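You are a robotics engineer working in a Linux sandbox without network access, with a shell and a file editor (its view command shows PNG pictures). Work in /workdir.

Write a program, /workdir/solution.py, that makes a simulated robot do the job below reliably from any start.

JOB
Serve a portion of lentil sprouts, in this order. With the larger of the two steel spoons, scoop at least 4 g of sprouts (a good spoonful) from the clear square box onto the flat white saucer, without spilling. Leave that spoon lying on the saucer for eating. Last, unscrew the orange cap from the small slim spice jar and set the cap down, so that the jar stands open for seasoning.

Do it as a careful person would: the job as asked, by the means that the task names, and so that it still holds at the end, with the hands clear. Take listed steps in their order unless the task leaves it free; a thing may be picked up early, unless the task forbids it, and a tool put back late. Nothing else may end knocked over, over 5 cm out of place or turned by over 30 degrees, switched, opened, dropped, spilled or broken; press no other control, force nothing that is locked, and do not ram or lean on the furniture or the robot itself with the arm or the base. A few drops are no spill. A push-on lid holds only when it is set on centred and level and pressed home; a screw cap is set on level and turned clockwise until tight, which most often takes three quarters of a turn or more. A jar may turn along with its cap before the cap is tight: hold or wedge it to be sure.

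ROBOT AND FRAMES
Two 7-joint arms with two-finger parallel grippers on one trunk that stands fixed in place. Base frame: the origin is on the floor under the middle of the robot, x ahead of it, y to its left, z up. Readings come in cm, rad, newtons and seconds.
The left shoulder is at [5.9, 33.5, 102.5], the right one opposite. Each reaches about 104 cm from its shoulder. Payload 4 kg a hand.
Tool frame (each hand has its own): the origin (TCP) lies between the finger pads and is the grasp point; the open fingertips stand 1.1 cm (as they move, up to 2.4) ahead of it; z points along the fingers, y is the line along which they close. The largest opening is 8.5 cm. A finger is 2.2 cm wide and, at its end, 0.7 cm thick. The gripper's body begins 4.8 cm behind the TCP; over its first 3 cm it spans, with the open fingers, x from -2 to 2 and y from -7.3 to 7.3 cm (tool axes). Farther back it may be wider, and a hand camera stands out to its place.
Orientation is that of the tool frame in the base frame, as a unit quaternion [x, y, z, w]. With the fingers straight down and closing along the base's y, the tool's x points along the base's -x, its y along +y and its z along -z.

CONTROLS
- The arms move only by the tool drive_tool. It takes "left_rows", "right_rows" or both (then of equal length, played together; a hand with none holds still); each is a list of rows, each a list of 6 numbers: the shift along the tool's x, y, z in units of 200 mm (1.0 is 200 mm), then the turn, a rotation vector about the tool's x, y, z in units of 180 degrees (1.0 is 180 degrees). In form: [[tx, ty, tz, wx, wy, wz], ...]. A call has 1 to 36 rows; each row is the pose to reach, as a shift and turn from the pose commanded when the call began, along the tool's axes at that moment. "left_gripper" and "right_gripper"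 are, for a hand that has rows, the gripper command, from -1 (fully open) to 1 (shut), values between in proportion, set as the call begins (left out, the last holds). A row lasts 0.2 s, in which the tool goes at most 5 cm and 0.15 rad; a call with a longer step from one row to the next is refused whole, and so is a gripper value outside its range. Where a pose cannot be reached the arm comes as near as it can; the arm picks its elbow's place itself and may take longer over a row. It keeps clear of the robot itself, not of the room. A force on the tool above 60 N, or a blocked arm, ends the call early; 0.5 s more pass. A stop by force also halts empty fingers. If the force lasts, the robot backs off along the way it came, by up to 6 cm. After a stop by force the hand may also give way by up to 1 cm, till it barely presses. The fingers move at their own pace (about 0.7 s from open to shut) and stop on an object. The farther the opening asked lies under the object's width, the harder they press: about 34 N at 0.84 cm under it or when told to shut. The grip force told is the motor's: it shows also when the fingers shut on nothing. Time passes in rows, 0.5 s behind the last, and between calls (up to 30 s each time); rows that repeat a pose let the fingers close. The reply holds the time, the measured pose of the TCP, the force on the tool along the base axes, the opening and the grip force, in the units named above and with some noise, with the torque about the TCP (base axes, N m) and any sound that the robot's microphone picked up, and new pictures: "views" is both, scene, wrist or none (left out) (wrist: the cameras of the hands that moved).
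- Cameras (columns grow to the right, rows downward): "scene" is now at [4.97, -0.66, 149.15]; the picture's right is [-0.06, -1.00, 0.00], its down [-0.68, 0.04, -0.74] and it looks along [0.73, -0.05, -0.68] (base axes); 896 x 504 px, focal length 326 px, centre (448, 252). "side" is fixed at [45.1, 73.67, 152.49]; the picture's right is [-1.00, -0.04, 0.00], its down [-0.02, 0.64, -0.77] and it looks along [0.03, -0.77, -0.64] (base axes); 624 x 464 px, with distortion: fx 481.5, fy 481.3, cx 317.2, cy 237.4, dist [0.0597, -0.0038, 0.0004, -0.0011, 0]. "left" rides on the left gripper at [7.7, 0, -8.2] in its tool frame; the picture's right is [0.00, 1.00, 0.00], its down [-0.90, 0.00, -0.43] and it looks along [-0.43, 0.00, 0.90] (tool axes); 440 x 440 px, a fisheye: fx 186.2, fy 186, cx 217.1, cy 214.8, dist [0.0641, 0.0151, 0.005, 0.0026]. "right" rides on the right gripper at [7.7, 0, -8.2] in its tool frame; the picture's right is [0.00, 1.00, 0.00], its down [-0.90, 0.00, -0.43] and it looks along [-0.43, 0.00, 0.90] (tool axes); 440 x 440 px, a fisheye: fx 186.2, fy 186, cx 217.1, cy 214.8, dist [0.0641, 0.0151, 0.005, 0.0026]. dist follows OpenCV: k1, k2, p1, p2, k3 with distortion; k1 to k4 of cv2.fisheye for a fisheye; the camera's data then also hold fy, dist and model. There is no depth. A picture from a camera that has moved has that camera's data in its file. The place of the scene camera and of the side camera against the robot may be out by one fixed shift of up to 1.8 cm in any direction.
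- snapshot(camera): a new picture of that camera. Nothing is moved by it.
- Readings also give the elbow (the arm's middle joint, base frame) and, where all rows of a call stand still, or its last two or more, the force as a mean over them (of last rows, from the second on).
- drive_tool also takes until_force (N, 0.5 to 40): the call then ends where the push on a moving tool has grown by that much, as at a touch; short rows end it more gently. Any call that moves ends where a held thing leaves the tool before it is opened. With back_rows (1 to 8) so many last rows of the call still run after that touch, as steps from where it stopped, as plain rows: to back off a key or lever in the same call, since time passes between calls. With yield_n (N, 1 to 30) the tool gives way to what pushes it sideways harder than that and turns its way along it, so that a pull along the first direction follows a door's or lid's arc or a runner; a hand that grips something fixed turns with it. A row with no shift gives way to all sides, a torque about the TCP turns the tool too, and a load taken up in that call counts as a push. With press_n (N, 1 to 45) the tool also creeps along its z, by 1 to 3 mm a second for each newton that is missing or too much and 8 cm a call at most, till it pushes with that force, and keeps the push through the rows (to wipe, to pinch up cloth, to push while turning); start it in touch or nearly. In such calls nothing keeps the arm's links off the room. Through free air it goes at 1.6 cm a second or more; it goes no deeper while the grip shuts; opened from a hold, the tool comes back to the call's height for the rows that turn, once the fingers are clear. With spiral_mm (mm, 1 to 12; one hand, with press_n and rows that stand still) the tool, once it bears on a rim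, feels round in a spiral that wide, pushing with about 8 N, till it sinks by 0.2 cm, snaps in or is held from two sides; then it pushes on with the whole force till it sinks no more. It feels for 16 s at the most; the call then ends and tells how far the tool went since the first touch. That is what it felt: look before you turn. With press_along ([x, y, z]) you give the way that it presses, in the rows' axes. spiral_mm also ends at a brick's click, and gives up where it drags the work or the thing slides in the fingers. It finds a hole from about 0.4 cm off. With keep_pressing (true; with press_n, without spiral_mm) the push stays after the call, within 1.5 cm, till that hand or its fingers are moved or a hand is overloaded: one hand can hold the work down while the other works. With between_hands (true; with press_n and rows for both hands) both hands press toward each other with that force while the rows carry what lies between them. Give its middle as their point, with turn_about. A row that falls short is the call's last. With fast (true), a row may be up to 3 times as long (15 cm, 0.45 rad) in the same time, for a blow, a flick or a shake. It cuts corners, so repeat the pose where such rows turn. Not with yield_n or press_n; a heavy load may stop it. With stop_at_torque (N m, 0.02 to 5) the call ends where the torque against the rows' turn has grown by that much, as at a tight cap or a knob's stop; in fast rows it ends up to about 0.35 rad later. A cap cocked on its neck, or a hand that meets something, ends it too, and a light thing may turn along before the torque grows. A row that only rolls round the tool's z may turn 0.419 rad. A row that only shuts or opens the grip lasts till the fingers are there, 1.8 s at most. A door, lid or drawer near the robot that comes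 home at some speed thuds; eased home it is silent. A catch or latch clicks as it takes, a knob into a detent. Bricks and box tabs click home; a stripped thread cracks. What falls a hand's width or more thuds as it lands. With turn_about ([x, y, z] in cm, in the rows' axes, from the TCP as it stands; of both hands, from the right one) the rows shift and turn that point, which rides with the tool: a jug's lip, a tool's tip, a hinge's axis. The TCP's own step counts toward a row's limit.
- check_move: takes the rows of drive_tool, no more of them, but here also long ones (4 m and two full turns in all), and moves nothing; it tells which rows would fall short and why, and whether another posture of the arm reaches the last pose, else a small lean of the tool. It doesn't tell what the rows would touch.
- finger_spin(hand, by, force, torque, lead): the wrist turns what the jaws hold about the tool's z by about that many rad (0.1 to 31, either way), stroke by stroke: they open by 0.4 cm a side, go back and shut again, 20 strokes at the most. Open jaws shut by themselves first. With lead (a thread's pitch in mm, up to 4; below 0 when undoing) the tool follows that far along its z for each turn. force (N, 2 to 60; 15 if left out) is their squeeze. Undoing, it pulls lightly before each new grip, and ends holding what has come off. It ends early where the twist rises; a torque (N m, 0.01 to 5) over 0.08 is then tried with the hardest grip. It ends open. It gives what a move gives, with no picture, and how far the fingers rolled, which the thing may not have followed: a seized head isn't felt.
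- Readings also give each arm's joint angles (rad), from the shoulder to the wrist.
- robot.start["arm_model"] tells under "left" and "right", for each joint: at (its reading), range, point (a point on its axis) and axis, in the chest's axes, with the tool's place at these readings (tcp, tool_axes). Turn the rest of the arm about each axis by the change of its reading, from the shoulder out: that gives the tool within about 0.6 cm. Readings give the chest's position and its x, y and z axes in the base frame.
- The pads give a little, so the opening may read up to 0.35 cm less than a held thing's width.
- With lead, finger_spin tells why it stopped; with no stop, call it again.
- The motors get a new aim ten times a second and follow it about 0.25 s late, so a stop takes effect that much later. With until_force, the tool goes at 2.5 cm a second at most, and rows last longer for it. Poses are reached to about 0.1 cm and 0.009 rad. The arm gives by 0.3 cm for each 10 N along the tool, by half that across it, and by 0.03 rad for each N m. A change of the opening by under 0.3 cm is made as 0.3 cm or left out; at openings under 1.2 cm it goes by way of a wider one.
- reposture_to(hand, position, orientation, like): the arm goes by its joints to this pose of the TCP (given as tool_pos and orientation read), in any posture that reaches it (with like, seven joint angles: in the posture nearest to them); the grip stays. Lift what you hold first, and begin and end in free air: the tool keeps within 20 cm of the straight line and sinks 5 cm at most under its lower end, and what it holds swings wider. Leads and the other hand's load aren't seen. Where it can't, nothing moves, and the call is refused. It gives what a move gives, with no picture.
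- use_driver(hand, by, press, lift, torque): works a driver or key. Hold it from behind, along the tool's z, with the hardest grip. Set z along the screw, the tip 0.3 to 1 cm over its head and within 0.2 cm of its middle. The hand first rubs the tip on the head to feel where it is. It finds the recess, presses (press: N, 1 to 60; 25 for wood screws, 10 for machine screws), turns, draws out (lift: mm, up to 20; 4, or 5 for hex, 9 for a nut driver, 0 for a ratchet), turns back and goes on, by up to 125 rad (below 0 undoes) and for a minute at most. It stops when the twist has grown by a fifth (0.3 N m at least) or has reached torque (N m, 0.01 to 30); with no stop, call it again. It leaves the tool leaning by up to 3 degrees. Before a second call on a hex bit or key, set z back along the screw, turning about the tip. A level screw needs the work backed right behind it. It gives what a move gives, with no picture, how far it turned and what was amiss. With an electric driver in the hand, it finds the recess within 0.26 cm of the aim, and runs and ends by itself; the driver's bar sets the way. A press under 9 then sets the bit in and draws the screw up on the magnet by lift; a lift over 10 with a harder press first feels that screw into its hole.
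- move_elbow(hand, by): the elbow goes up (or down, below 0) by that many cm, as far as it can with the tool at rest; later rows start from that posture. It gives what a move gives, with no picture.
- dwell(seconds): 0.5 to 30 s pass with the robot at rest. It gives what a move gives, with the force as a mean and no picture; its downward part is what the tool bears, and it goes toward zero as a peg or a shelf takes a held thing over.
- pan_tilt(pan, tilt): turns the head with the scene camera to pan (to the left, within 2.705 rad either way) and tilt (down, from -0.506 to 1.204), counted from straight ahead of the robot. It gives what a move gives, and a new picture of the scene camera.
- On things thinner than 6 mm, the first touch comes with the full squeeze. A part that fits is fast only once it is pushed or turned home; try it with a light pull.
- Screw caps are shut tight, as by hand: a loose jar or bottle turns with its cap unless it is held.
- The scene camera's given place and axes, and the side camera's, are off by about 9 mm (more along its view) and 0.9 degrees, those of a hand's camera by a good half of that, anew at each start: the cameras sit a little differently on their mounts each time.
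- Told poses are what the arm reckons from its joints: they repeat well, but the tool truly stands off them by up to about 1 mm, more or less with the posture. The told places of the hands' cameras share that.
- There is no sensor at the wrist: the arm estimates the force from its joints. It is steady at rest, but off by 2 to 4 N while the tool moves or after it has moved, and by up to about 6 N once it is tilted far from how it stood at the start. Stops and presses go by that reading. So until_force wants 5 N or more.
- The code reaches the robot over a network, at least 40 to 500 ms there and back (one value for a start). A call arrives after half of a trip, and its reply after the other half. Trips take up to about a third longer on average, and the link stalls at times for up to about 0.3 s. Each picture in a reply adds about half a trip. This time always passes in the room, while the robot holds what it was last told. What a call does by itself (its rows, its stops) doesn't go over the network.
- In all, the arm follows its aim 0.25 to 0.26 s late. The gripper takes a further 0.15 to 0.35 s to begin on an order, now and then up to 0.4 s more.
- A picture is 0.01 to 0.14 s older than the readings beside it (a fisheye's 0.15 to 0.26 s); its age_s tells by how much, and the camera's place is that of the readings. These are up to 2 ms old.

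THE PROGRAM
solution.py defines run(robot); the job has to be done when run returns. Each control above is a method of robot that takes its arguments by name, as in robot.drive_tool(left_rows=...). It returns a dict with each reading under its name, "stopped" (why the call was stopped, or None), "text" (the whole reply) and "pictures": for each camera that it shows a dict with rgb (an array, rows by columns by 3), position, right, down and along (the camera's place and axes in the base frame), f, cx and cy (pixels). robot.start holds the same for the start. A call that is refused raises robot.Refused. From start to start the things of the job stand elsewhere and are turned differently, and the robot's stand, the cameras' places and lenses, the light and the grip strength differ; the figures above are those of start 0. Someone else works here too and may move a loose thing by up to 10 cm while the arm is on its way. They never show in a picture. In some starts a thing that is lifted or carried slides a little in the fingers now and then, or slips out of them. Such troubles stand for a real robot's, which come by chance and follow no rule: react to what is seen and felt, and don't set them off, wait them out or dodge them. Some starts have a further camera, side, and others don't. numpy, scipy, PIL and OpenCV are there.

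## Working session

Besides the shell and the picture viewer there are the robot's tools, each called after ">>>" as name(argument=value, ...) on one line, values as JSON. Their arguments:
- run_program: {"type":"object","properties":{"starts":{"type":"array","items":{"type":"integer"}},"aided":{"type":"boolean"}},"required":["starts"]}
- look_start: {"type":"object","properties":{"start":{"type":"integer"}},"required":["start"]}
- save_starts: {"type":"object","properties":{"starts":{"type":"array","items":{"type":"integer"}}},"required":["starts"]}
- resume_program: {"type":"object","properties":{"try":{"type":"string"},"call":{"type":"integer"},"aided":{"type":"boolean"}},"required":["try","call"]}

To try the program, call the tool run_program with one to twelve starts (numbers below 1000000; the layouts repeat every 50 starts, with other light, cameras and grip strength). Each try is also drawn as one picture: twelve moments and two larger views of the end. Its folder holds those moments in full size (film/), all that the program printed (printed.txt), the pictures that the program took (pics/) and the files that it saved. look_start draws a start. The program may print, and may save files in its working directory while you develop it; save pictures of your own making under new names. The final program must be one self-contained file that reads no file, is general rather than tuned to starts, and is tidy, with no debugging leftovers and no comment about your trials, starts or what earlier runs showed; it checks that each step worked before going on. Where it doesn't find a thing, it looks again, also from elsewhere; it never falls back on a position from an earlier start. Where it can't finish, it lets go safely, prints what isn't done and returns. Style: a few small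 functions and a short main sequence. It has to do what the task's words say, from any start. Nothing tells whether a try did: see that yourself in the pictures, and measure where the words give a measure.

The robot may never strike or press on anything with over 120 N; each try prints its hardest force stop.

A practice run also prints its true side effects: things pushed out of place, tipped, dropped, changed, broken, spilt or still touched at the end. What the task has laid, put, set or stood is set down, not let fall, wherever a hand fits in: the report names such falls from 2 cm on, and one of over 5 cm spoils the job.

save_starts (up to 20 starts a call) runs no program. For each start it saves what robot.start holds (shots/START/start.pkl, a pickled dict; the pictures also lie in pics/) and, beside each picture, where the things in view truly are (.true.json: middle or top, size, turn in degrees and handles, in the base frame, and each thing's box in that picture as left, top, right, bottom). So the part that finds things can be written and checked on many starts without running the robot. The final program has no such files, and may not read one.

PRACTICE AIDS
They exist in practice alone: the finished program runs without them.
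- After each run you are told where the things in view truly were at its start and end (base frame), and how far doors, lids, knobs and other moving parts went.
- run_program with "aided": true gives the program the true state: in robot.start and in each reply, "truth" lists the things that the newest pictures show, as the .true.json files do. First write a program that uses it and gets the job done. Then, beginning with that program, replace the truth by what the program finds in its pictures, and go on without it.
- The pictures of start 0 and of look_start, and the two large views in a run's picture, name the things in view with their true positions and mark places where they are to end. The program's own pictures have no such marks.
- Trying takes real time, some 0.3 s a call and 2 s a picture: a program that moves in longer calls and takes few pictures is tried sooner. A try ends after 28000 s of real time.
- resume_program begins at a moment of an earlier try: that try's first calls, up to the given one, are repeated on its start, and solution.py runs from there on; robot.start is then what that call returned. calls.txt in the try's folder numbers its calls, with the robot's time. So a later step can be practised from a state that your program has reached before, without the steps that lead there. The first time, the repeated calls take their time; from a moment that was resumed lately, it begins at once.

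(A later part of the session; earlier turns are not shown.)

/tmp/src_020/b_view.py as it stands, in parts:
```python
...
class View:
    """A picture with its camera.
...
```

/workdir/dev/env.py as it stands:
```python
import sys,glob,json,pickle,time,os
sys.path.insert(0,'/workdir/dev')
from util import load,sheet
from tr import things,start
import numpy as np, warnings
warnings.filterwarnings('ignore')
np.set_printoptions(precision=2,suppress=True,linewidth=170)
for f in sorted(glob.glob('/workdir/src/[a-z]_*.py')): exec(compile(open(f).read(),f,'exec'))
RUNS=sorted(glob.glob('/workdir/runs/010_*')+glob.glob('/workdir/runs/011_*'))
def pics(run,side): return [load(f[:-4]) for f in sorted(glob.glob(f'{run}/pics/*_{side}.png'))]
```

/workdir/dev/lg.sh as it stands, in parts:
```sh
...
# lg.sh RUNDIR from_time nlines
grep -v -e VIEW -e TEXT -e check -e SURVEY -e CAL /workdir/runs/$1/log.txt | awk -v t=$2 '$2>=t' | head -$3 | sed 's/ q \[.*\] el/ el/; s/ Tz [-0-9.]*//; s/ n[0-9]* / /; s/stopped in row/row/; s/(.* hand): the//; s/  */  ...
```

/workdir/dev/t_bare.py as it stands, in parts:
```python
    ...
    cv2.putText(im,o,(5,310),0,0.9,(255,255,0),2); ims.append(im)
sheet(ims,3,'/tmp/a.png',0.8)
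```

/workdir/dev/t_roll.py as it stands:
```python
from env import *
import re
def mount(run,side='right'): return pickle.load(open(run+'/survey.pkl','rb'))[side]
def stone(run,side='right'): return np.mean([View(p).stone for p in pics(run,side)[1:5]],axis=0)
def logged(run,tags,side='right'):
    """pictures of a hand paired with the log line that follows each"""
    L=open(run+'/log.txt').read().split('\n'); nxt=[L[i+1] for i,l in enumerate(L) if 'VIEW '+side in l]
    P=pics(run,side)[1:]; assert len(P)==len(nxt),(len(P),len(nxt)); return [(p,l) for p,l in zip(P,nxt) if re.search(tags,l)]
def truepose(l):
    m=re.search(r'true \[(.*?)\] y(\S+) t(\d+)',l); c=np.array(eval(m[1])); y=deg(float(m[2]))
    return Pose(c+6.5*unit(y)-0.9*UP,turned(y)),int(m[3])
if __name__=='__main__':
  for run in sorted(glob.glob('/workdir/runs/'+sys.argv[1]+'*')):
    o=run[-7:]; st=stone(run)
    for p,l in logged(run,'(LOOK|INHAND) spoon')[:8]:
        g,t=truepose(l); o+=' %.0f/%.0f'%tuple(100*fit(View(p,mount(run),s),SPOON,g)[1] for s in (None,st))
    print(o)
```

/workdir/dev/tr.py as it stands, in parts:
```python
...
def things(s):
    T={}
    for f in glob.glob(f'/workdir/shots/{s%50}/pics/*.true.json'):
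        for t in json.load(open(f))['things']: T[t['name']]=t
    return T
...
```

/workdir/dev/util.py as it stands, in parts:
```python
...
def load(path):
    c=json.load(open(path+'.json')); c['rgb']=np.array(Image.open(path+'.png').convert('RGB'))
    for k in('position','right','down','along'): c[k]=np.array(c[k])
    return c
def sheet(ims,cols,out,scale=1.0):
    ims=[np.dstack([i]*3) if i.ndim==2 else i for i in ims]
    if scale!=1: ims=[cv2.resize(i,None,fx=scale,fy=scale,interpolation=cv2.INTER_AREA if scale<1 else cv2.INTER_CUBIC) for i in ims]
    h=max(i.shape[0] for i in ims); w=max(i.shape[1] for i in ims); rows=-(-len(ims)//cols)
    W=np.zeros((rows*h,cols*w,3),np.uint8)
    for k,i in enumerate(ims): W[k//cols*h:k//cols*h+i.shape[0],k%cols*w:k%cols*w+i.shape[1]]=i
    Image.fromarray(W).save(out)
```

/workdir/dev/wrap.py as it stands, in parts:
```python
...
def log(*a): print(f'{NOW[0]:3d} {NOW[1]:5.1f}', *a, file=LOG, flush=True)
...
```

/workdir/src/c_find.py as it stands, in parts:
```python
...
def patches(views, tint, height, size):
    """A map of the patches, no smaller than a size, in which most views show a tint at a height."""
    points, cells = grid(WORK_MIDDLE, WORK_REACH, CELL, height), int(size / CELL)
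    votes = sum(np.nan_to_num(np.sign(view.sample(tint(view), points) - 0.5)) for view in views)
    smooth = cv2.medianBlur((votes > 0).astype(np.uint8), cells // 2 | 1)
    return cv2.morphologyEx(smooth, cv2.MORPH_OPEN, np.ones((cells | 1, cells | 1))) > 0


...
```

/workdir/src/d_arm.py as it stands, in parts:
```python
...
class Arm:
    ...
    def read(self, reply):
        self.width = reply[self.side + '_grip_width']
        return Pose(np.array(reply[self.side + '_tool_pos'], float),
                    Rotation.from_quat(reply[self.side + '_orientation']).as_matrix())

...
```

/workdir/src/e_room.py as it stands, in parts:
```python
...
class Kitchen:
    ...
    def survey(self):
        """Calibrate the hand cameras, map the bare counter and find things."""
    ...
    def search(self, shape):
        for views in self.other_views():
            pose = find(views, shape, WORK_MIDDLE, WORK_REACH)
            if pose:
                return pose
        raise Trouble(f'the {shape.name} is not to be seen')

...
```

>>> run_program(starts=[13,14,15,17,18,19,20,21,22,24,25,26], aided=true)

```text
start 13: the program ran to its end; ended at 656 s after 418 calls; force stops 0; side effects: spoon was dropped, not set down; picture: runs/022_start13/film.png
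truly, at the start (base frame, cm): spoon middle [50.2, -8.1, 90.9], turned -171.0 degrees; sprout box middle [43.5, 7.3, 93.3], turned 174.0 degrees; saucer middle [47.7, 30.7, 90.9], turned 6.0 degrees; spice jar middle [62.9, 18.0, 95.0], turned -16.0 degrees; lid middle [62.9, 18.0, 99.4], turned -16.0 degrees
truly, at the end (base frame, cm): spoon middle [39.5, -2.8, 90.9], turned 6.0 degrees; sprout box middle [43.0, 7.9, 93.3], turned 172.0 degrees; saucer middle [47.7, 30.7, 90.9], turned 6.0 degrees; spice jar middle [62.9, 18.0, 95.0], turned -16.0 degrees; tumbler middle [59.6, 45.0, 94.6], turned -90.0 degrees; kitchen scale tare button middle [58.9, -43.7, 91.9], slid to -0.0 (shut 0.0, open 0.2); teaspoon middle [57.6, 55.0, 90.7], turned 10.0 degrees; mill head middle [68.6, 61.0, 102.1], turned to 0.0 degrees (shut 0.0, open 360.0); cereal bowl middle [66.0, -58.0, 93.4], turned -90.0 degrees; top counter drawer middle [52.7, 53.0, 77.8], slid to 0.0 (shut 0.0, open 47.5); pepper mill middle [68.6, 61.0, 95.1], turned -90.0 degrees; sponge middle [60.0, -74.5, 91.6]
truly, parts that move: mill head turns from 0 (shut) to 360 (open) degrees: 0 at the start, 0 to 0 on the way, 0 at the end; top counter drawer slides from 0 (shut) to 475 (open) mm: 0 at the start, 0 to 0 on the way, 0 at the end; kitchen scale tare button slides from 0 (shut) to 2 (open) mm: -0 at the start, -0 to -0 on the way, -0 at the end; dial turns from 0 (shut) to 355 (open) degrees: 0 at the start, 0 to 0 on the way, 0 at the end; kettle switch turns from 0 (shut) to 14 (open) degrees: 0 at the start, 0 to 0 on the way, 0 at the end; left bowl cupboard door turns from 0 (shut) to 108 (open) degrees: 0 at the start, 0 to 0 on the way, 0 at the end
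Trouble: the right hand has shut to 0.29 cm
Trouble: the hand finds no way to take the spoon
Trouble: the right hand has lost what it held
Trouble: the right hand has lost what it held
Trouble: the hand finds no way to take the spoon
Trouble: the hand finds no way to take the spoon
Trouble: the hand finds no way to take the spoon
Trouble: the hand does not get to the spoon
Not done: the sprouts are not served with the spoon on the saucer, and the jar is shut.

start 14: the program ran to its end; ended at 226 s after 124 calls; force stops 0; side effects: none; picture: runs/022_start14/film.png
truly, at the start (base frame, cm): spoon middle [71.6, -18.4, 90.9], turned -14.0 degrees; sprout box middle [51.0, 1.9, 93.3], turned 178.0 degrees; saucer middle [46.3, 24.1, 90.9], turned -87.0 degrees; spice jar middle [83.1, 15.3, 95.0], turned 58.0 degrees
truly, at the end (base frame, cm): spoon middle [37.7, 22.2, 91.3], turned 13.0 degrees; sprout box middle [51.0, 1.9, 93.3], turned 178.0 degrees; saucer middle [46.3, 24.1, 90.9], turned -87.0 degrees; spice jar middle [83.1, 15.1, 95.0], turned 58.0 degrees; bottle cap middle [88.4, 29.3, 108.6], turned -70.0 degrees; oil bottle middle [88.4, 29.3, 99.6], turned -70.0 degrees; box lid middle [100.0, -8.0, 90.5], turned -90.0 degrees; lid middle [61.2, 29.2, 90.9], turned -5.0 degrees; tumbler middle [75.0, 42.7, 94.6], turned -90.0 degrees; lemon middle [105.5, 34.3, 95.8], turned 50.0 degrees; fruit dish middle [102.5, 36.3, 93.8], turned -90.0 degrees; lemon middle [101.3, 39.7, 95.8], turned -10.0 degrees; cupboard lamp switch rocker middle [118.4, -8.0, 114.3], turned to -7.0 degrees (shut -7.0, open 7.0); kitchen scale middle [77.5, -33.2, 90.9], turned -90.0 degrees
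truly, parts that move: mill head turns from 0 (shut) to 360 (open) degrees: 0 at the start, 0 to 0 on the way, 0 at the end; top counter drawer slides from 0 (shut) to 475 (open) mm: 0 at the start, 0 to 0 on the way, 0 at the end; kitchen scale tare button slides from 0 (shut) to 2 (open) mm: -0 at the start, -0 to -0 on the way, -0 at the end; dial turns from 0 (shut) to 355 (open) degrees: 0 at the start, 0 to 0 on the way, 0 at the end; cupboard lamp switch rocker turns from -7 (shut) to 7 (open) degrees: -7 at the start, -7 to -7 on the way, -7 at the end; second counter drawer slides from 0 (shut) to 475 (open) mm: 0 at the start, 0 to 0 on the way, 0 at the end

start 15: the program ran to its end; ended at 523 s after 268 calls; force stops 0; side effects: spilled 8 ml or g; something was spilt; picture: runs/022_start15/film.png
truly, at the start (base frame, cm): spoon middle [58.0, -15.8, 90.9], turned -145.0 degrees; sprout box middle [45.8, 1.9, 93.3], turned -86.0 degrees; saucer middle [44.8, 28.7, 90.9], turned -175.0 degrees; spice jar middle [72.1, 2.0, 95.0], turned 178.0 degrees; lid middle [72.1, 2.0, 99.4], turned 178.0 degrees; bottle cap middle [78.4, 29.3, 108.6], turned -70.0 degrees; tumbler middle [65.0, 43.1, 94.6], turned -90.0 degrees; oil bottle middle [78.4, 29.3, 99.6], turned -70.0 degrees
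truly, at the end (base frame, cm): spoon middle [40.0, 28.0, 91.8], turned 23.0 degrees; sprout box middle [45.8, 1.9, 93.3], turned -86.0 degrees; saucer middle [44.8, 28.7, 90.9], turned -175.0 degrees; spice jar middle [72.3, 1.9, 95.0], turned 177.0 degrees; box lid middle [90.0, -8.0, 90.5], turned -90.0 degrees; lid middle [60.5, 15.7, 90.9], turned 151.0 degrees; kitchen scale middle [67.5, -33.2, 90.9], turned -90.0 degrees; bottle cap middle [78.4, 29.3, 108.6], turned -70.0 degrees; oil bottle middle [78.4, 29.3, 99.6], turned -70.0 degrees; lentil jar middle [95.0, -28.5, 93.9], turned -90.0 degrees; kitchen scale tare button middle [58.9, -38.7, 91.9], slid to -0.0 (shut 0.0, open 0.2); cupboard lamp switch rocker middle [108.4, -8.0, 114.3], turned to -7.0 degrees (shut -7.0, open 7.0); tumbler middle [65.0, 43.1, 94.6], turned -90.0 degrees; teaspoon middle [63.0, 53.1, 90.7], turned 10.0 degrees; dial middle [90.0, -40.0, 94.8], turned to 0.0 degrees (shut 0.0, open 355.0); top counter drawer middle [52.7, 58.0, 77.8], slid to 0.0 (shut 0.0, open 47.5)
truly, parts that move: top counter drawer slides from 0 (shut) to 475 (open) mm: 0 at the start, 0 to 0 on the way, 0 at the end; kitchen scale tare button slides from 0 (shut) to 2 (open) mm: -0 at the start, -0 to -0 on the way, -0 at the end; mill head turns from 0 (shut) to 360 (open) degrees: 0 at the start, 0 to 0 on the way, 0 at the end; kettle switch turns from 0 (shut) to 14 (open) degrees: 0 at the start, 0 to 0 on the way, 0 at the end; dial turns from 0 (shut) to 355 (open) degrees: 0 at the start, 0 to 0 on the way, 0 at the end; kettle lid turns from 0 (shut) to 82 (open) degrees: -0 at the start, -0 to -0 on the way, -0 at the end; left bowl cupboard door turns from 0 (shut) to 108 (open) degrees: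 0 at the start, 0 to 0 on the way, 0 at the end; cupboard lamp switch rocker turns from -7 (shut) to 7 (open) degrees: -7 at the start, -7 to -7 on the way, -7 at the end
Trouble: the right hand has lost what it held
Trouble: the right hand has lost what it held

start 17: the program ran to its end; ended at 237 s after 486 calls; force stops 0; side effects: none; picture: runs/022_start17/film.png
truly, at the start (base frame, cm): spoon middle [63.0, -14.9, 90.9], turned 88.0 degrees; sprout box middle [46.0, 6.2, 93.3], turned -90.0 degrees; saucer middle [42.0, 27.2, 90.9], turned 110.0 degrees; spice jar middle [64.1, 23.5, 95.0], turned -111.0 degrees; lid middle [64.1, 23.5, 99.4], turned -111.0 degrees; kitchen scale middle [67.5, -38.2, 90.9], turned -90.0 degrees; kitchen scale tare button middle [58.9, -43.7, 91.9], slid to -0.0 (shut 0.0, open 0.2)
truly, at the end (base frame, cm): spoon middle [36.0, 26.0, 91.7], turned 28.0 degrees; sprout box middle [46.0, 6.2, 93.3], turned -90.0 degrees; saucer middle [42.0, 27.2, 90.9], turned 110.0 degrees; spice jar middle [64.1, 23.5, 95.0], turned -111.0 degrees; kitchen scale tare button middle [58.9, -43.7, 91.9], slid to -0.0 (shut 0.0, open 0.2); tumbler middle [65.0, 48.2, 94.6], turned -90.0 degrees; cereal bowl middle [66.0, -58.0, 93.4], turned -90.0 degrees; top counter drawer middle [52.7, 53.0, 77.8], slid to 0.0 (shut 0.0, open 47.5); teaspoon middle [63.0, 58.2, 90.7], turned 10.0 degrees; sponge middle [60.0, -74.5, 91.6]
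truly, parts that move: kitchen scale tare button slides from 0 (shut) to 2 (open) mm: -0 at the start, -0 to -0 on the way, -0 at the end; top counter drawer slides from 0 (shut) to 475 (open) mm: 0 at the start, 0 to 0 on the way, 0 at the end; mill head turns from 0 (shut) to 360 (open) degrees: 0 at the start, 0 to 0 on the way, 0 at the end; kettle switch turns from 0 (shut) to 14 (open) degrees: 0 at the start, 0 to 0 on the way, 0 at the end; dial turns from 0 (shut) to 355 (open) degrees: 0 at the start, 0 to 0 on the way, 0 at the end
Trouble: the hand finds no way to take the jar
Trouble: the hand finds no way to take the jar
Trouble: the hand finds no way to take the jar
Trouble: the hand finds no way to take the jar
Trouble: the hand finds no way to take the jar
Trouble: the hand finds no way to take the jar
Trouble: the hand finds no way to take the jar
Trouble: the hand finds no way to take the jar
Not done: the sprouts are served, but the jar does not stand open with its cap set down.

start 18: the program ran to its end; ended at 212 s after 124 calls; force stops 0; side effects: none; picture: runs/022_start18/film.png
truly, at the start (base frame, cm): spoon middle [56.0, -32.3, 90.9], turned -55.0 degrees; sprout box middle [56.0, -2.1, 93.3], turned -90.0 degrees; saucer middle [57.3, 17.6, 90.9], turned 83.0 degrees; spice jar middle [83.3, 19.5, 95.0], turned 94.0 degrees
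truly, at the end (base frame, cm): spoon middle [52.9, 18.5, 91.9], turned 13.0 degrees; sprout box middle [56.0, -2.1, 93.3], turned -90.0 degrees; saucer middle [57.6, 17.9, 90.9], turned 78.0 degrees; spice jar middle [83.5, 19.4, 95.0], turned 90.0 degrees; bottle cap middle [88.4, 29.3, 108.6], turned -70.0 degrees; oil bottle middle [88.4, 29.3, 99.6], turned -70.0 degrees; tumbler middle [75.0, 39.9, 94.6], turned -90.0 degrees; box lid middle [100.0, -8.0, 90.5], turned -90.0 degrees; lemon middle [105.5, 34.3, 95.8], turned 50.0 degrees; fruit dish middle [102.5, 36.3, 93.8], turned -90.0 degrees; lid middle [65.3, 39.6, 90.9], turned 63.0 degrees; lemon middle [101.3, 39.7, 95.8], turned -10.0 degrees; cupboard lamp switch rocker middle [118.4, -8.0, 114.3], turned to -7.0 degrees (shut -7.0, open 7.0); teaspoon middle [73.0, 49.9, 90.7], turned 10.0 degrees; mill head middle [84.0, 55.9, 102.1], turned to 0.0 degrees (shut 0.0, open 360.0)
truly, parts that move: mill head turns from 0 (shut) to 360 (open) degrees: 0 at the start, 0 to 0 on the way, 0 at the end; top counter drawer slides from 0 (shut) to 475 (open) mm: 0 at the start, 0 to 0 on the way, 0 at the end; kitchen scale tare button slides from 0 (shut) to 2 (open) mm: -0 at the start, -0 to -0 on the way, -0 at the end; right bowl cupboard door turns from 0 (shut) to 108 (open) degrees: 0 at the start, 0 to 0 on the way, 0 at the end; cupboard lamp switch rocker turns from -7 (shut) to 7 (open) degrees: -7 at the start, -7 to -7 on the way, -7 at the end; second counter drawer slides from 0 (shut) to 475 (open) mm: 0 at the start, 0 to 0 on the way, 0 at the end

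start 19: the program ran to its end; ended at 239 s after 138 calls; force stops 0; side effects: none; picture: runs/022_start19/film.png
truly, at the start (base frame, cm): spoon middle [50.5, -22.3, 90.9], turned -150.0 degrees; sprout box middle [53.5, 6.4, 93.3], turned 81.0 degrees; saucer middle [48.6, 28.7, 90.9], turned 118.0 degrees; spice jar middle [72.3, -1.5, 95.0], turned -16.0 degrees; lid middle [72.3, -1.5, 99.4], turned -16.0 degrees; bottle cap middle [83.4, 19.3, 108.6], turned -70.0 degrees; tumbler middle [70.0, 45.2, 94.6], turned -90.0 degrees; oil bottle middle [83.4, 19.3, 99.6], turned -70.0 degrees; kitchen scale tare button middle [63.9, -48.7, 91.9], slid to -0.0 (shut 0.0, open 0.2)
truly, at the end (base frame, cm): spoon middle [43.8, 28.2, 91.8], turned 24.0 degrees; sprout box middle [53.5, 6.4, 93.3], turned 81.0 degrees; saucer middle [48.6, 28.7, 90.9], turned 118.0 degrees; spice jar middle [72.2, -1.4, 95.0], turned -15.0 degrees; bottle cap middle [83.4, 19.3, 108.6], turned -70.0 degrees; box lid middle [95.0, -18.0, 90.5], turned -90.0 degrees; oil bottle middle [83.4, 19.3, 99.6], turned -70.0 degrees; lid middle [40.4, -3.4, 90.9], turned -103.0 degrees; kitchen scale middle [72.5, -43.2, 90.9], turned -90.0 degrees; kitchen scale tare button middle [63.9, -48.7, 91.9], slid to -0.0 (shut 0.0, open 0.2)
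truly, parts that move: kitchen scale tare button slides from 0 (shut) to 2 (open) mm: -0 at the start, -0 to -0 on the way, -0 at the end; top counter drawer slides from 0 (shut) to 475 (open) mm: 0 at the start, 0 to 0 on the way, 0 at the end; mill head turns from 0 (shut) to 360 (open) degrees: 0 at the start, 0 to 0 on the way, 0 at the end; second counter drawer slides from 0 (shut) to 475 (open) mm: 0 at the start, 0 to 0 on the way, 0 at the end; left bowl cupboard door turns from 0 (shut) to 108 (open) degrees: 0 at the start, 0 to 0 on the way, 0 at the end

start 20: the program ran to its end; ended at 233 s after 127 calls; force stops 0; side effects: none; picture: runs/022_start20/film.png
truly, at the start (base frame, cm): spoon middle [50.4, -39.3, 90.9], turned 102.0 degrees; sprout box middle [51.6, -9.0, 93.3], turned -29.0 degrees; saucer middle [54.1, 16.2, 90.9], turned -167.0 degrees; spice jar middle [75.4, 13.1, 95.0], turned 130.0 degrees; lid middle [75.4, 13.1, 99.4], turned 130.0 degrees; kitchen scale tare button middle [63.9, -43.7, 91.9], slid to -0.0 (shut 0.0, open 0.2); tumbler middle [70.0, 38.9, 94.6], turned -90.0 degrees; bottle cap middle [83.4, 24.3, 108.6], turned -70.0 degrees; kitchen scale middle [72.5, -38.2, 90.9], turned -90.0 degrees; oil bottle middle [83.4, 24.3, 99.6], turned -70.0 degrees
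truly, at the end (base frame, cm): spoon middle [48.4, 17.0, 91.8], turned 22.0 degrees; sprout box middle [51.6, -9.0, 93.3], turned -29.0 degrees; saucer middle [54.1, 16.3, 90.9], turned -167.0 degrees; spice jar middle [75.5, 13.0, 95.0], turned 130.0 degrees; bottle cap middle [83.4, 24.3, 108.6], turned -70.0 degrees; oil bottle middle [83.4, 24.3, 99.6], turned -70.0 degrees; lid middle [61.5, 31.0, 90.9], turned 66.0 degrees; box lid middle [95.0, -13.0, 90.5], turned -90.0 degrees; tumbler middle [70.0, 38.9, 94.6], turned -90.0 degrees; fruit dish middle [97.5, 31.3, 93.8], turned -90.0 degrees; lemon middle [100.5, 29.3, 95.8], turned 50.0 degrees; lemon middle [96.3, 34.7, 95.8], turned -10.0 degrees; cupboard lamp switch rocker middle [113.5, -13.0, 114.3], turned to -7.0 degrees (shut -7.0, open 7.0)
truly, parts that move: kitchen scale tare button slides from 0 (shut) to 2 (open) mm: -0 at the start, -0 to -0 on the way, -0 at the end; mill head turns from 0 (shut) to 360 (open) degrees: 0 at the start, 0 to 0 on the way, 0 at the end; top counter drawer slides from 0 (shut) to 475 (open) mm: 0 at the start, 0 to 0 on the way, 0 at the end; kettle switch turns from 0 (shut) to 14 (open) degrees: 0 at the start, 0 to 0 on the way, 0 at the end; dial turns from 0 (shut) to 355 (open) degrees: 0 at the start, 0 to 0 on the way, 0 at the end; right bowl cupboard door turns from 0 (shut) to 108 (open) degrees: 0 at the start, 0 to 0 on the way, 0 at the end; second counter drawer slides from 0 (shut) to 475 (open) mm: 0 at the start, 0 to 0 on the way, 0 at the end; cupboard lamp switch rocker turns from -7 (shut) to 7 (open) degrees: -7 at the start, -7 to -7 on the way, -7 at the end

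start 21: the program ran to its end; ended at 226 s after 127 calls; force stops 0; side effects: none; picture: runs/022_start21/film.png
truly, at the start (base frame, cm): spoon middle [42.4, -31.5, 90.9], turned -40.0 degrees; sprout box middle [51.0, -5.1, 93.3], turned -90.0 degrees; saucer middle [49.6, 16.1, 90.9], turned 113.0 degrees; spice jar middle [74.2, 23.8, 95.0], turned -16.0 degrees; lid middle [74.2, 23.8, 99.4], turned -16.0 degrees; tumbler middle [70.0, 36.9, 94.6], turned -90.0 degrees; kitchen scale tare button middle [63.9, -43.7, 91.9], slid to -0.0 (shut 0.0, open 0.2); bottle cap middle [83.4, 24.3, 108.6], turned -70.0 degrees; kitchen scale middle [72.5, -38.2, 90.9], turned -90.0 degrees; oil bottle middle [83.4, 24.3, 99.6], turned -70.0 degrees; teaspoon middle [68.0, 46.9, 90.7], turned 10.0 degrees
truly, at the end (base frame, cm): spoon middle [44.6, 16.5, 91.8], turned 16.0 degrees; sprout box middle [51.0, -5.1, 93.3], turned -90.0 degrees; saucer middle [49.6, 16.1, 90.9], turned 113.0 degrees; spice jar middle [74.3, 23.7, 95.0], turned -16.0 degrees; bottle cap middle [83.4, 24.3, 108.6], turned -70.0 degrees; oil bottle middle [83.4, 24.3, 99.6], turned -70.0 degrees; tumbler middle [70.0, 36.9, 94.6], turned -90.0 degrees; lid middle [58.3, 29.7, 90.9], turned -56.0 degrees; lemon middle [96.3, 34.7, 95.8], turned -10.0 degrees; fruit dish middle [97.5, 31.3, 93.8], turned -90.0 degrees; lemon middle [100.5, 29.3, 95.8], turned 50.0 degrees; teaspoon middle [68.0, 46.9, 90.7], turned 10.0 degrees; mill head middle [79.0, 52.9, 102.1], turned to 0.0 degrees (shut 0.0, open 360.0); pepper mill middle [79.0, 52.9, 95.1], turned -90.0 degrees; box lid middle [95.0, -13.0, 90.5], turned -90.0 degrees
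truly, parts that move: kitchen scale tare button slides from 0 (shut) to 2 (open) mm: -0 at the start, -0 to -0 on the way, -0 at the end; mill head turns from 0 (shut) to 360 (open) degrees: 0 at the start, 0 to 0 on the way, 0 at the end; top counter drawer slides from 0 (shut) to 475 (open) mm: 0 at the start, 0 to 0 on the way, 0 at the end; dial turns from 0 (shut) to 355 (open) degrees: 0 at the start, 0 to 0 on the way, 0 at the end; right bowl cupboard door turns from 0 (shut) to 108 (open) degrees: 0 at the start, 0 to 0 on the way, 0 at the end; second counter drawer slides from 0 (shut) to 475 (open) mm: 0 at the start, 0 to 0 on the way, 0 at the end

start 22: the program ran to its end; ended at 409 s after 197 calls; force stops 0; side effects: none; picture: runs/022_start22/film.png
truly, at the start (base frame, cm): spoon middle [49.1, -30.3, 90.9], turned -104.0 degrees; sprout box middle [56.0, -5.3, 93.3], turned -90.0 degrees; saucer middle [56.0, 15.9, 90.9], turned -26.0 degrees; spice jar middle [73.1, -2.2, 95.0], turned -179.0 degrees; lid middle [73.1, -2.2, 99.4], turned -179.0 degrees; kitchen scale tare button middle [68.9, -43.7, 91.9], slid to -0.0 (shut 0.0, open 0.2)
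truly, at the end (base frame, cm): spoon middle [52.1, 17.0, 92.0], turned 12.0 degrees; sprout box middle [56.0, -5.3, 93.3], turned -90.0 degrees; saucer middle [56.0, 15.9, 90.9], turned -26.0 degrees; spice jar middle [73.1, -2.2, 95.0], turned -179.0 degrees; box lid middle [100.0, -13.0, 90.5], turned -90.0 degrees; kitchen scale middle [77.5, -38.2, 90.9], turned -90.0 degrees; bottle cap middle [88.4, 24.3, 108.6], turned -70.0 degrees; kitchen scale tare button middle [68.9, -43.7, 91.9], slid to -0.0 (shut 0.0, open 0.2); oil bottle middle [88.4, 24.3, 99.6], turned -70.0 degrees; lid middle [59.2, 31.5, 90.9], turned 127.0 degrees; lentil jar middle [105.0, -33.5, 93.9], turned -90.0 degrees
truly, parts that move: kitchen scale tare button slides from 0 (shut) to 2 (open) mm: -0 at the start, -0 to -0 on the way, -0 at the end; mill head turns from 0 (shut) to 360 (open) degrees: 0 at the start, 0 to 0 on the way, 0 at the end; top counter drawer slides from 0 (shut) to 475 (open) mm: 0 at the start, 0 to 0 on the way, 0 at the end; dial turns from 0 (shut) to 355 (open) degrees: 0 at the start, 0 to 0 on the way, 0 at the end; second counter drawer slides from 0 (shut) to 475 (open) mm: 0 at the start, 0 to 0 on the way, 0 at the end
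Trouble: the right hand has lost what it held

start 24: the program ran to its end; ended at 204 s after 124 calls; force stops 0; side effects: none; picture: runs/022_start24/film.png
truly, at the start (base frame, cm): spoon middle [46.6, -15.5, 90.9], turned -178.0 degrees; sprout box middle [44.6, -0.3, 93.3], turned -2.0 degrees; saucer middle [50.0, 24.6, 90.9], turned 7.0 degrees; spice jar middle [74.5, 2.5, 95.0], turned -109.0 degrees; lid middle [74.5, 2.5, 99.4], turned -109.0 degrees; kitchen scale tare button middle [63.9, -43.7, 91.9], slid to -0.0 (shut 0.0, open 0.2); kitchen scale middle [72.5, -38.2, 90.9], turned -90.0 degrees
truly, at the end (base frame, cm): spoon middle [45.9, 25.1, 91.9], turned 20.0 degrees; sprout box middle [44.6, -0.3, 93.3], turned -2.0 degrees; saucer middle [50.2, 25.0, 90.9], turned 2.0 degrees; spice jar middle [74.6, 2.5, 95.0], turned -107.0 degrees; box lid middle [95.0, -13.0, 90.5], turned -90.0 degrees; bottle cap middle [83.4, 24.3, 108.6], turned -70.0 degrees; lid middle [60.6, 18.4, 90.9], turned -137.0 degrees; oil bottle middle [83.4, 24.3, 99.6], turned -70.0 degrees; kitchen scale middle [72.5, -38.2, 90.9], turned -90.0 degrees; jar lid middle [100.0, -33.5, 97.4], turned -90.0 degrees; cupboard lamp switch rocker middle [113.4, -13.0, 114.3], turned to -7.0 degrees (shut -7.0, open 7.0); kitchen scale tare button middle [63.9, -43.7, 91.9], slid to -0.0 (shut 0.0, open 0.2); lentil jar middle [100.0, -33.5, 93.9], turned -90.0 degrees
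truly, parts that move: kitchen scale tare button slides from 0 (shut) to 2 (open) mm: -0 at the start, -0 to -0 on the way, -0 at the end; mill head turns from 0 (shut) to 360 (open) degrees: 0 at the start, 0 to 0 on the way, 0 at the end; top counter drawer slides from 0 (shut) to 475 (open) mm: 0 at the start, 0 to 0 on the way, 0 at the end; dial turns from 0 (shut) to 355 (open) degrees: 0 at the start, 0 to 0 on the way, 0 at the end; second counter drawer slides from 0 (shut) to 475 (open) mm: 0 at the start, 0 to 0 on the way, 0 at the end; cupboard lamp switch rocker turns from -7 (shut) to 7 (open) degrees: -7 at the start, -7 to -7 on the way, -7 at the end

start 25: the program ran to its end; ended at 577 s after 317 calls; force stops 0; side effects: none; picture: runs/022_start25/film.png
truly, at the start (base frame, cm): spoon middle [50.9, -32.8, 90.9], turned 175.0 degrees; sprout box middle [59.1, -1.2, 93.3], turned 175.0 degrees; saucer middle [53.3, 20.7, 90.9], turned 158.0 degrees; spice jar middle [85.2, 11.0, 95.0], turned 68.0 degrees; kitchen scale tare button middle [68.9, -38.7, 91.9], slid to -0.0 (shut 0.0, open 0.2); kitchen scale middle [77.5, -33.2, 90.9], turned -90.0 degrees
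truly, at the end (base frame, cm): spoon middle [54.4, -4.4, 95.3], turned 35.0 degrees; sprout box middle [59.1, -1.2, 93.3], turned 175.0 degrees; saucer middle [53.3, 20.7, 90.9], turned 158.0 degrees; spice jar middle [85.2, 11.0, 95.0], turned 68.0 degrees
truly, parts that move: kitchen scale tare button slides from 0 (shut) to 2 (open) mm: -0 at the start, -0 to -0 on the way, -0 at the end; mill head turns from 0 (shut) to 360 (open) degrees: 0 at the start, 0 to 0 on the way, 0 at the end; top counter drawer slides from 0 (shut) to 475 (open) mm: 0 at the start, 0 to 0 on the way, 0 at the end; right bowl cupboard door turns from 0 (shut) to 108 (open) degrees: 0 at the start, 0 to 0 on the way, 0 at the end
Trouble: the right hand has lost what it held
Trouble: the right hand has lost what it held
Trouble: the hand finds no way to take the spoon
Trouble: the hand finds no way to take the spoon
Trouble: the hand finds no way to take the spoon
Trouble: the hand finds no way to take the spoon
Trouble: the hand finds no way to take the spoon
Trouble: the hand finds no way to take the spoon
Not done: the sprouts are not served with the spoon on the saucer, and the jar is shut.

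start 26: the program ran to its end; ended at 229 s after 127 calls; force stops 0; side effects: none; picture: runs/022_start26/film.png
truly, at the start (base frame, cm): spoon middle [57.3, -26.3, 90.9], turned -110.0 degrees; sprout box middle [55.7, -2.8, 93.3], turned -29.0 degrees; saucer middle [56.8, 22.7, 90.9], turned 71.0 degrees; spice jar middle [85.1, 18.4, 95.0], turned -104.0 degrees; kitchen scale middle [77.5, -33.2, 90.9], turned -90.0 degrees
truly, at the end (base frame, cm): spoon middle [52.1, 23.0, 91.8], turned 15.0 degrees; sprout box middle [55.7, -2.8, 93.3], turned -29.0 degrees; saucer middle [56.8, 22.7, 90.9], turned 71.0 degrees; spice jar middle [85.2, 18.4, 95.0], turned -104.0 degrees; bottle cap middle [88.4, 29.3, 108.6], turned -70.0 degrees; oil bottle middle [88.4, 29.3, 99.6], turned -70.0 degrees; box lid middle [100.0, -8.0, 90.5], turned -90.0 degrees; tumbler middle [75.0, 41.4, 94.6], turned -90.0 degrees; lemon middle [105.5, 34.3, 95.8], turned 50.0 degrees; fruit dish middle [102.5, 36.3, 93.8], turned -90.0 degrees; lemon middle [101.3, 39.7, 95.8], turned -10.0 degrees; lid middle [61.2, 40.2, 90.9], turned -158.0 degrees; cupboard lamp switch rocker middle [118.4, -8.0, 114.3], turned to -7.0 degrees (shut -7.0, open 7.0)
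truly, parts that move: mill head turns from 0 (shut) to 360 (open) degrees: 0 at the start, 0 to 0 on the way, 0 at the end; top counter drawer slides from 0 (shut) to 475 (open) mm: 0 at the start, 0 to 0 on the way, 0 at the end; kitchen scale tare button slides from 0 (shut) to 2 (open) mm: -0 at the start, -0 to -0 on the way, -0 at the end; dial turns from 0 (shut) to 355 (open) degrees: 0 at the start, 0 to 0 on the way, 0 at the end; cupboard lamp switch rocker turns from -7 (shut) to 7 (open) degrees: -7 at the start, -7 to -7 on the way, -7 at the end; second counter drawer slides from 0 (shut) to 475 (open) mm: 0 at the start, 0 to 0 on the way, 0 at the end
```

```bash
cd /workdir; grep -c REFUSED runs/022_*/log.txt | tr '\n' ' ' | sed 's/runs.022_start//g; s/.log.txt//g'; echo; for s in 15 22 25 13; do echo "== $s"; grep -v -e VIEW -e TEXT -e check -e SURVEY -e CAL runs/022_start$s/log.txt | grep -B4 'TROUBLE the right hand has lost' | sed 's/ q \[.*\] el/ el/; s/ Tz [-0-9.]*//; s/ n[0-9]* / /; s/  */ /g' | cut -c1-190; done
```

```text
13:0 14:0 15:0 17:0 18:0 19:0 20:0 21:0 22:0 24:0 25:0 26:0 
== 15
 41 84.8 go r 3 [ 66.14 -14.66 92.42] w 0.96 F [ 0. 2. -0.] el 129 
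 42 86.6 go r 5 [ 66.11 -14.64 101.36] w 0.96 F [ 0. 2. -1.] el 130 
 43 92.5 go r 25 [ 61.59 -14.47 101.43] w 0.96 F [-1. 1. -0.] el 134 
 44 94.3 go r 5 [ 61.62 -14.46 95.38] w 0.28 F [ 1. 1. -0.] el 134 
 44 94.3 TROUBLE the right hand has lost what it held
--
101 201.8 go r 6 [ 39.53 -3.47 100.95] w 1.0 F [-1. 1. -0.] el 144 
102 203.4 go r 4 [ 39.56 -3.76 101.21] w 0.96 F [-1. 2. -0.] el 144 
102 203.4 PLAN saucer 31 lean 33
103 207.9 go r 15 [ 35.68 23.44 101.12] w 0.28 F [-1. 2. -0.] el 139 
103 207.9 TROUBLE the right hand has lost what it held
== 22
 33 76.2 go r 3 [ 49.23 -26.84 92.59] w 2.85 F [-2. -2. 1.] el 135 
 34 76.2 LOOK spoon off 0.5 true [49.1, -30.3, 90.9] y-104.0 t0 err [-0.25 0. 0. ] 1deg r0.40 
 35 79.5 go r 3 [ 49.25 -26.83 92.64] w 0.99 F [-2. -2. 2.] el 135 
 36 81.2 go r 6 [ 49.24 -26.81 99.89] w 0.0 F [-2. -2. -0.] el 137 stopped in row 5 (right hand): the held thing left the tool; the commanded pose is now the measured one 
 36 81.2 TROUBLE the right hand has lost what it held
== 25
 47 85.5 go r 3 [ 49.47 -34.7 92.61] w 2.67 F [ 0. -1. 1.] el 143 
 48 85.5 LOOK spoon off 0.2 true [52.5, -36.5, 90.9] y-33.0 t0 err [-0.05 0.01 0. ] -1deg r1.01 
 49 87.3 go r 3 [ 49.47 -34.65 92.65] w 0.99 F [-1. 1. 0.] el 143 
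 50 89.0 go r 6 [ 49.48 -34.65 101.6 ] w 0.0 F [-1. 0. -0.] el 144 stopped in row 6 (right hand): the held thing left the tool; the commanded pose is now the measured one 
 50 89.0 TROUBLE the right hand has lost what it held
--
 99 162.4 go r 3 [ 50.79 -6.48 103.53] w 0.99 F [-1. -1. -1.] el 130 
100 162.4 LOOK sprout box off 0.3 true [59.1, -1.2, 93.3] y175.0 t0 err [-0.24 -0.35 0. ] r0.94 | held [ 1.96 -0. 3.37] t45
101 164.3 go r 6 [ 52.87 -5.3 101.26] w 0.99 F [-0. 0. 1.] el 130 
102 165.9 go r 6 [54.53 -4.31 99.22] w 0.0 F [-0. -0. 0.] el 132 stopped in row 6 (right hand): the held thing left the tool; the commanded pose is now the measured one 
102 165.9 TROUBLE the right hand has lost what it held
== 13
115 218.7 go r 3 [ 51.52 -14.01 92.61] w 2.84 F [-0. -0. -0.] el 131 
116 218.7 LOOK spoon off 0.3 true [50.3, -15.6, 90.9] y-130.0 t17 err [-0.85 -0.69 0. ] -3deg r0.49 
117 221.4 go r 3 [ 51.52 -13.99 92.61] w 0.86 F [-0. -0. -1.] el 131 
118 223.2 go r 6 [ 51.51 -14. 101.6 ] w 0.25 F [-2. 1. -1.] el 132 
118 223.2 TROUBLE the right hand has lost what it held
--
162 296.8 INHAND spoon true [55.3, -17.0, 98.3] y-113.0 t20 err [0.16 0.47 1.6 ] -1deg r0.49 shift [0.03 0.62 0. ]
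162 296.8 PLAN sprout box 48 lean -18
163 301.8 MOVED sprout box [43.5, 7.3, 93.3] [43.0, 7.9, 93.3] 172.0
163 301.8 go r 26 [ 40.26 -1.08 103.82] w 0.0 F [ 0. 0. -1.] el 140 stopped in row 22 (right hand): the held thing left the tool; the commanded pose is now the measured one 
163 301.8 TROUBLE the right hand has lost what it held
```

```bash
cd /workdir && grep -E 'PRE|POST|GRAMS' runs/022_*/log.txt | sed 's/runs.022_start//; s/.log.txt//; s/  */ /g' | awk '{$2="";$3="";print}' | sed 's/GRAMS steel area/G/' | awk -F: '{a[$1]=a[$1] $2} END{for(k in a) print k, a[k]}' | sed 's/  */ /g; s/, /,/g' | cut -c1-260; grep -m3 check runs/022_start17/log.txt | cut -c1-200; grep -B6 -m1 TROUBLE runs/022_start17/log.txt | cut -c1-150 | head -3; grep ' go r' runs/022_start17/log.txt | sed -n '24,40p' | cut -c1-120 | tail -12
```

```text
14 G 12.5 16.2 [39.8,26.0,97.3] 25.0 PRE [42.1,24.4,92.7] 25.0 7 POST [37.7,22.2,91.3] 13.0 3 G 6.0 13.1 [37.7,22.2,91.3] 13.0
15 108 [39.1,25.0,100.1] 21.0 87110 [40.5,21.3,91.4] 43.0 1172 steel area 2.2 13.1 [38.1,30.2,97.8] 27.0196 steel area 9.7 19.7 [37.6,29.9,97.0] 26.0203 [39.6,28.1,92.9] 26.0 13205 [40.0,28.0,91.8] 23.0 5208 steel area 1.0 15.2 [40.0,28.0,91.8] 23.0
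17 G 15.5 13.9 [33.5,27.7,96.6] 29.0 PRE [36.0,26.1,92.3] 30.0 6 POST [36.0,26.0,91.7] 28.0 4 G 3.4 17.2 [36.0,26.0,91.7] 28.0 PRE [36.0,26.0,91.7] 28.0 4
18 G 18.7 13.0 [51.4,20.7,96.4] 13.0 PRE [52.9,18.5,92.1] 12.0 7 POST [52.8,18.5,91.9] 13.0 4 G 10.0 16.0 [52.8,18.5,91.9] 13.0
19 G 11.7 13.0 [42.3,30.4,97.3] 27.0 PRE [44.5,28.8,92.6] 27.0 7 POST [43.8,28.2,91.9] 24.0 11 G 5.5 15.5 [43.8,28.2,91.9] 24.0
20 G 13.1 9.5 [47.4,19.0,97.0] 16.0 PRE [49.6,17.1,92.5] 15.0 8 POST [48.4,17.0,91.8] 22.0 8 G 7.8 14.8 [48.4,17.0,91.8] 22.0
21 G 11.8 12.7 [43.6,18.9,97.2] 19.0 PRE [45.6,16.9,92.6] 18.0 7 POST [44.6,16.5,91.8] 16.0 6 G 7.1 19.4 [44.6,16.5,91.8] 16.0
22 103 steel area 7.3 7.5 [50.4,19.1,96.9] 14.0127 steel area 25.0 9.7 [50.5,19.2,96.9] 13.0134 [52.3,17.0,92.4] 13.0 5136 [52.3,17.0,92.1] 12.0 2139 steel area 16.1 19.5 [52.3,17.0,92.1] 12.0
24 G 16.6 15.2 [43.7,27.0,96.5] 20.0 PRE [46.0,25.1,92.3] 20.0 6 POST [45.9,25.1,91.9] 20.0 4 G 7.5 20.4 [45.9,25.1,91.9] 20.0
26 G 9.8 10.0 [50.7,25.4,97.4] 18.0 PRE [52.8,23.5,92.8] 18.0 7 POST [52.1,23.0,91.8] 15.0 6 G 7.4 14.5 [52.1,23.0,91.8] 15.0
 73 123.5   check right hand would fall short: row 2, 3, 4 (row 2: joint 4 at its end (1 is at the shoulder); short by 9.8 cm an
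 73 123.5   check right hand would fall short: row 2, 3, 4, 5 (row 2: joint 4 at its end (1 is at the shoulder); short by 1.0 cm
 73 123.5   check right hand would fall short: row 2, 3, 4 (row 2: joint 4 at its end (1 is at the shoulder); short by 7.5 cm an
 73 123.5   check right hand would fall short: row 1, 2, 3, 4 (row 1: joint 4 at its end (1 is at the shoulder); short by 6.1 cm
 73 123.5   check right hand would fall short: row 1, 2, 3, 4 (row 1: joint 4 at its end (1 is at the shoulder); short by 7.4 cm
 73 123.5   check right hand would fall short: row 1, 2, 3, 4 (row 1: joint 4 at its end (1 is at the shoulder); short by 8.4 cm
 64 113.5   go r 3 [35.17 25.75 98.03] w 0.8 F [ 0. -3.  0.] Tz 0.29 q [ 0.38  1.07 -0.87] el 135  
 66 116.8   go r 12 [35.14 25.5  94.91] w 0.8 F [ 2. -3.  0.] Tz 0.13 q [ 0.39  0.99 -0.9 ] el 134  
 68 118.9   go r 3 [35.14 25.5  94.91] w 2.2 F [ 2. -3.  1.] Tz 0.13 q [ 0.39  0.98 -0.9 ] el 134  
 70 121.0   go r 6 [35.11 25.53 98.96] w 2.2 F [-1. -3. -1.] Tz -0.06 q [ 0.38  1.09 -0.87] el 135  
 71 122.2   go r 3 [ 35.15  25.48 104.96] w 2.2 F [ 0. -2. -0.] Tz -0.03 q [ 0.35  1.25 -0.81] el 136  
 73 123.5   go r 2 [ 35.16  25.47 106.04] w 2.2 F [ 0. -2. -1.] Tz 0.06 q [ 0.35  1.28 -0.8 ] el 136  
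 79 136.4   go r 3 [ 35.17  25.47 106.03] w 3.88 F [ 0. -2. -1.] Tz 0.06 q [ 0.35  1.28 -0.8 ] el 136  
 80 141.3   go r 21 [ 30.19 -50.07 113.72] w 3.88 F [ 2.  0. -1.] Tz 0.02 q [0.06 1.58 1.45] el 144  
 85 154.0   go r 3 [ 30.21 -50.03 113.72] w 5.6 F [ 2.  0. -1.] Tz 0.04 q [0.06 1.58 1.45] el 144  
 86 155.1   go r 2 [ 30.05 -50.02 113.99] w 5.6 F [ 1. -1. -2.] Tz -0.05 q [0.06 1.59 1.44] el 144  
 91 168.2   go r 3 [ 30.05 -50.02 113.98] w 7.28 F [ 0. -1. -2.] Tz -0.05 q [0.06 1.59 1.44] el 144  
 92 169.2   go r 2 [ 30.05 -50.02 113.98] w 7.28 F [ 0. -1. -2.] Tz -0.05 q [0.06 1.59 1.44] el 144  
```

```bash
cd /workdir && for d in runs/022_* runs/020_*; do python3 - $d <<'EOF'
import sys,re
L=open(sys.argv[1]+'/log.txt').read().split('\n'); o=sys.argv[1][5:].replace('start','')+':'; seq=[]; t0=None; tilt=''
def flush(why):
    global o,seq
    if seq:
        s=[]; last=None
        for t,w in seq:
            if last is None or abs(w-last)>=0.035: s.append(f'{w:.2f}@{t-seq[0][0]:.0f}'); last=w
        o+=f' [t{tilt} '+' '.join(s)+f' ..{seq[-1][0]-seq[0][0]:.0f}]'
    seq=[]
for l in L:
    m=re.search(r'LOOK spoon.* t(\d+) err',l)
    if m and not seq: tilt=m[1]
    m=re.search(r'^\s*\d+\s+(\S+)\s+go r.* w (\S+)',l)
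    if m:
        t,w=float(m[1]),float(m[2])
        if w<1.3 and (seq or w>0.1): 
            if not(seq and seq[-1][1]<0.1): seq.append((t,w))
        else: flush('')
print(o)
EOF
done
```

```text
022_13: [t17 0.29@0 ..0] [t17 0.86@0 0.25@2 ..2] [t4 1.01@0 0.00@7 ..7]
022_14: [t0 1.01@0 ..55]
022_15: [t14 0.96@0 0.28@10 ..10] [t14 1.00@0 0.96@28 0.28@32 ..32] [t1 1.00@0 0.96@98 0.92@107 ..113]
022_17: [t0 1.00@0 0.92@6 0.88@34 0.80@44 ..52]
022_18: [t0 1.00@0 0.95@6 0.88@45 ..54]
022_19: [t0 0.92@0 ..11] [t0 1.00@0 ..53]
022_20: [t0 0.97@0 0.92@40 ..60]
022_21: [t0 1.01@0 ..58]
022_22: [t0 0.99@0 0.00@2 ..2] [t0 0.99@0 0.93@51 0.87@62 ..119]
022_24: [t0 1.00@0 0.96@10 0.92@30 ..53]
022_25: [t0 0.96@0 ..13] [t0 0.99@0 0.00@2 ..2] [t0 0.99@0 0.00@12 ..12]
022_26: [t0 0.99@0 ..59]
020_10: [t0 0.86@0 ..9] [t0 1.01@0 0.97@5 ..28] [t4 0.94@0 ..46]
020_11: [t14 1.01@0 0.97@37 ..50]
020_12: [t0 0.99@0 ..56] [t0 0.95@0 ..53]
020_13: [t0 0.97@0 ..44]
020_14: [t0 1.01@0 0.94@6 ..32] [t0 0.97@0 ..51]
020_15: [t0 0.96@0 ..12] [t0 1.00@0 0.96@2 0.92@24 ..33]
020_16: [t0 0.82@0 ..10] [t4 0.99@0 ..29] [t4 0.96@0 ..29] [t0 0.99@0 ..87]
020_17: [t0 1.00@0 0.96@6 ..30] [t4 0.92@0 ..29] [t0 0.96@0 0.00@1 ..1] [t0 1.00@0 0.96@6 ..49]
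020_18: [t0 1.00@0 0.00@4 ..4] [t4 1.00@0 0.00@1 ..1] [t0 1.00@0 0.95@23 ..29] [t0 1.00@0 0.95@24 ..30] [t0 1.00@0 0.00@4 ..4]
020_33: [t0 0.96@0 ..10] [t0 0.99@0 ..48]
020_4: [t0 0.99@0 0.00@2 ..2] [t0 0.99@0 ..39] [t4 0.99@0 0.93@28 ..40] [t2 0.96@0 ..62]
020_9: [t0 0.99@0 ..34] [t4 0.99@0 0.00@5 ..5] [t0 0.99@0 ..33] [t0 0.96@0 0.91@40 ..55]
```

```bash
cd /workdir/dev && grep -E 'SURVEY|LOOK sa|LOOK spr' ../runs/022_start17/log.txt | cut -c1-130 | head -6; python3 - <<'EOF'
from t_roll import *
from t_plan import Fake
run='/workdir/runs/022_start17'; S=pickle.load(open(run+'/survey.pkl','rb')); views=[]
for side in('left','right'):
    P=pics(run,side)[1:5]; st=np.mean([View(p).stone for p in P],axis=0); views+=[View(p,S[side],st) for p in P]
white=patches(views,china,1.5,5.0); im=np.zeros(white.shape+(3,),np.uint8); im[S['bare']]=150; im[white]=(255,0,0)
sheet([np.ascontiguousarray(im[::-1,::-1])[:,:440]]+[v.picture['rgb'] for v in views[3:7:3]],3,'/tmp/a.png',0.9)
print([v.stone for v in views[::4]])
print(sorted({things(n)['spoon'].get('tilt') for n in range(40)}))
EOF
```

```text
 28  47.4 SURVEY sprout box true [46.0, 6.2, 93.3] y-90.0 t0 err [ 0.25 -0.11  0.  ]
 28  47.4 SURVEY saucer true [42.0, 27.2, 90.9] y110.0 t0 err [ 0.23 -0.14  0.  ]
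 28  47.4 SURVEY spice jar true [64.1, 23.5, 99.4] y-111.0 t0 err [ 2.73 31.35  0.  ]
 28  47.4 SURVEY spoon true [63.0, -14.9, 90.9] y88.0 t0 err [ 0.02 -0.29  0.  ] -0deg
 39  71.0 LOOK sprout box off 0.1 true [46.0, 6.2, 93.3] y-90.0 t0 err [ 0.15 -0.08  0.  ] r0.94 n1 | held [ 1.12 -0.01  3.45] t20
 41  73.0 LOOK sprout box off 0.5 true [46.0, 6.2, 93.3] y-90.0 t0 err [-0.22 -0.45  0.  ] r0.77 n1 | held [ 1.14 -0.04  3.43] t52
[array([149.2 , 146.74, 148.7 ], dtype=float32), array([142.92, 142.39, 144.27], dtype=float32)]
[0]
```

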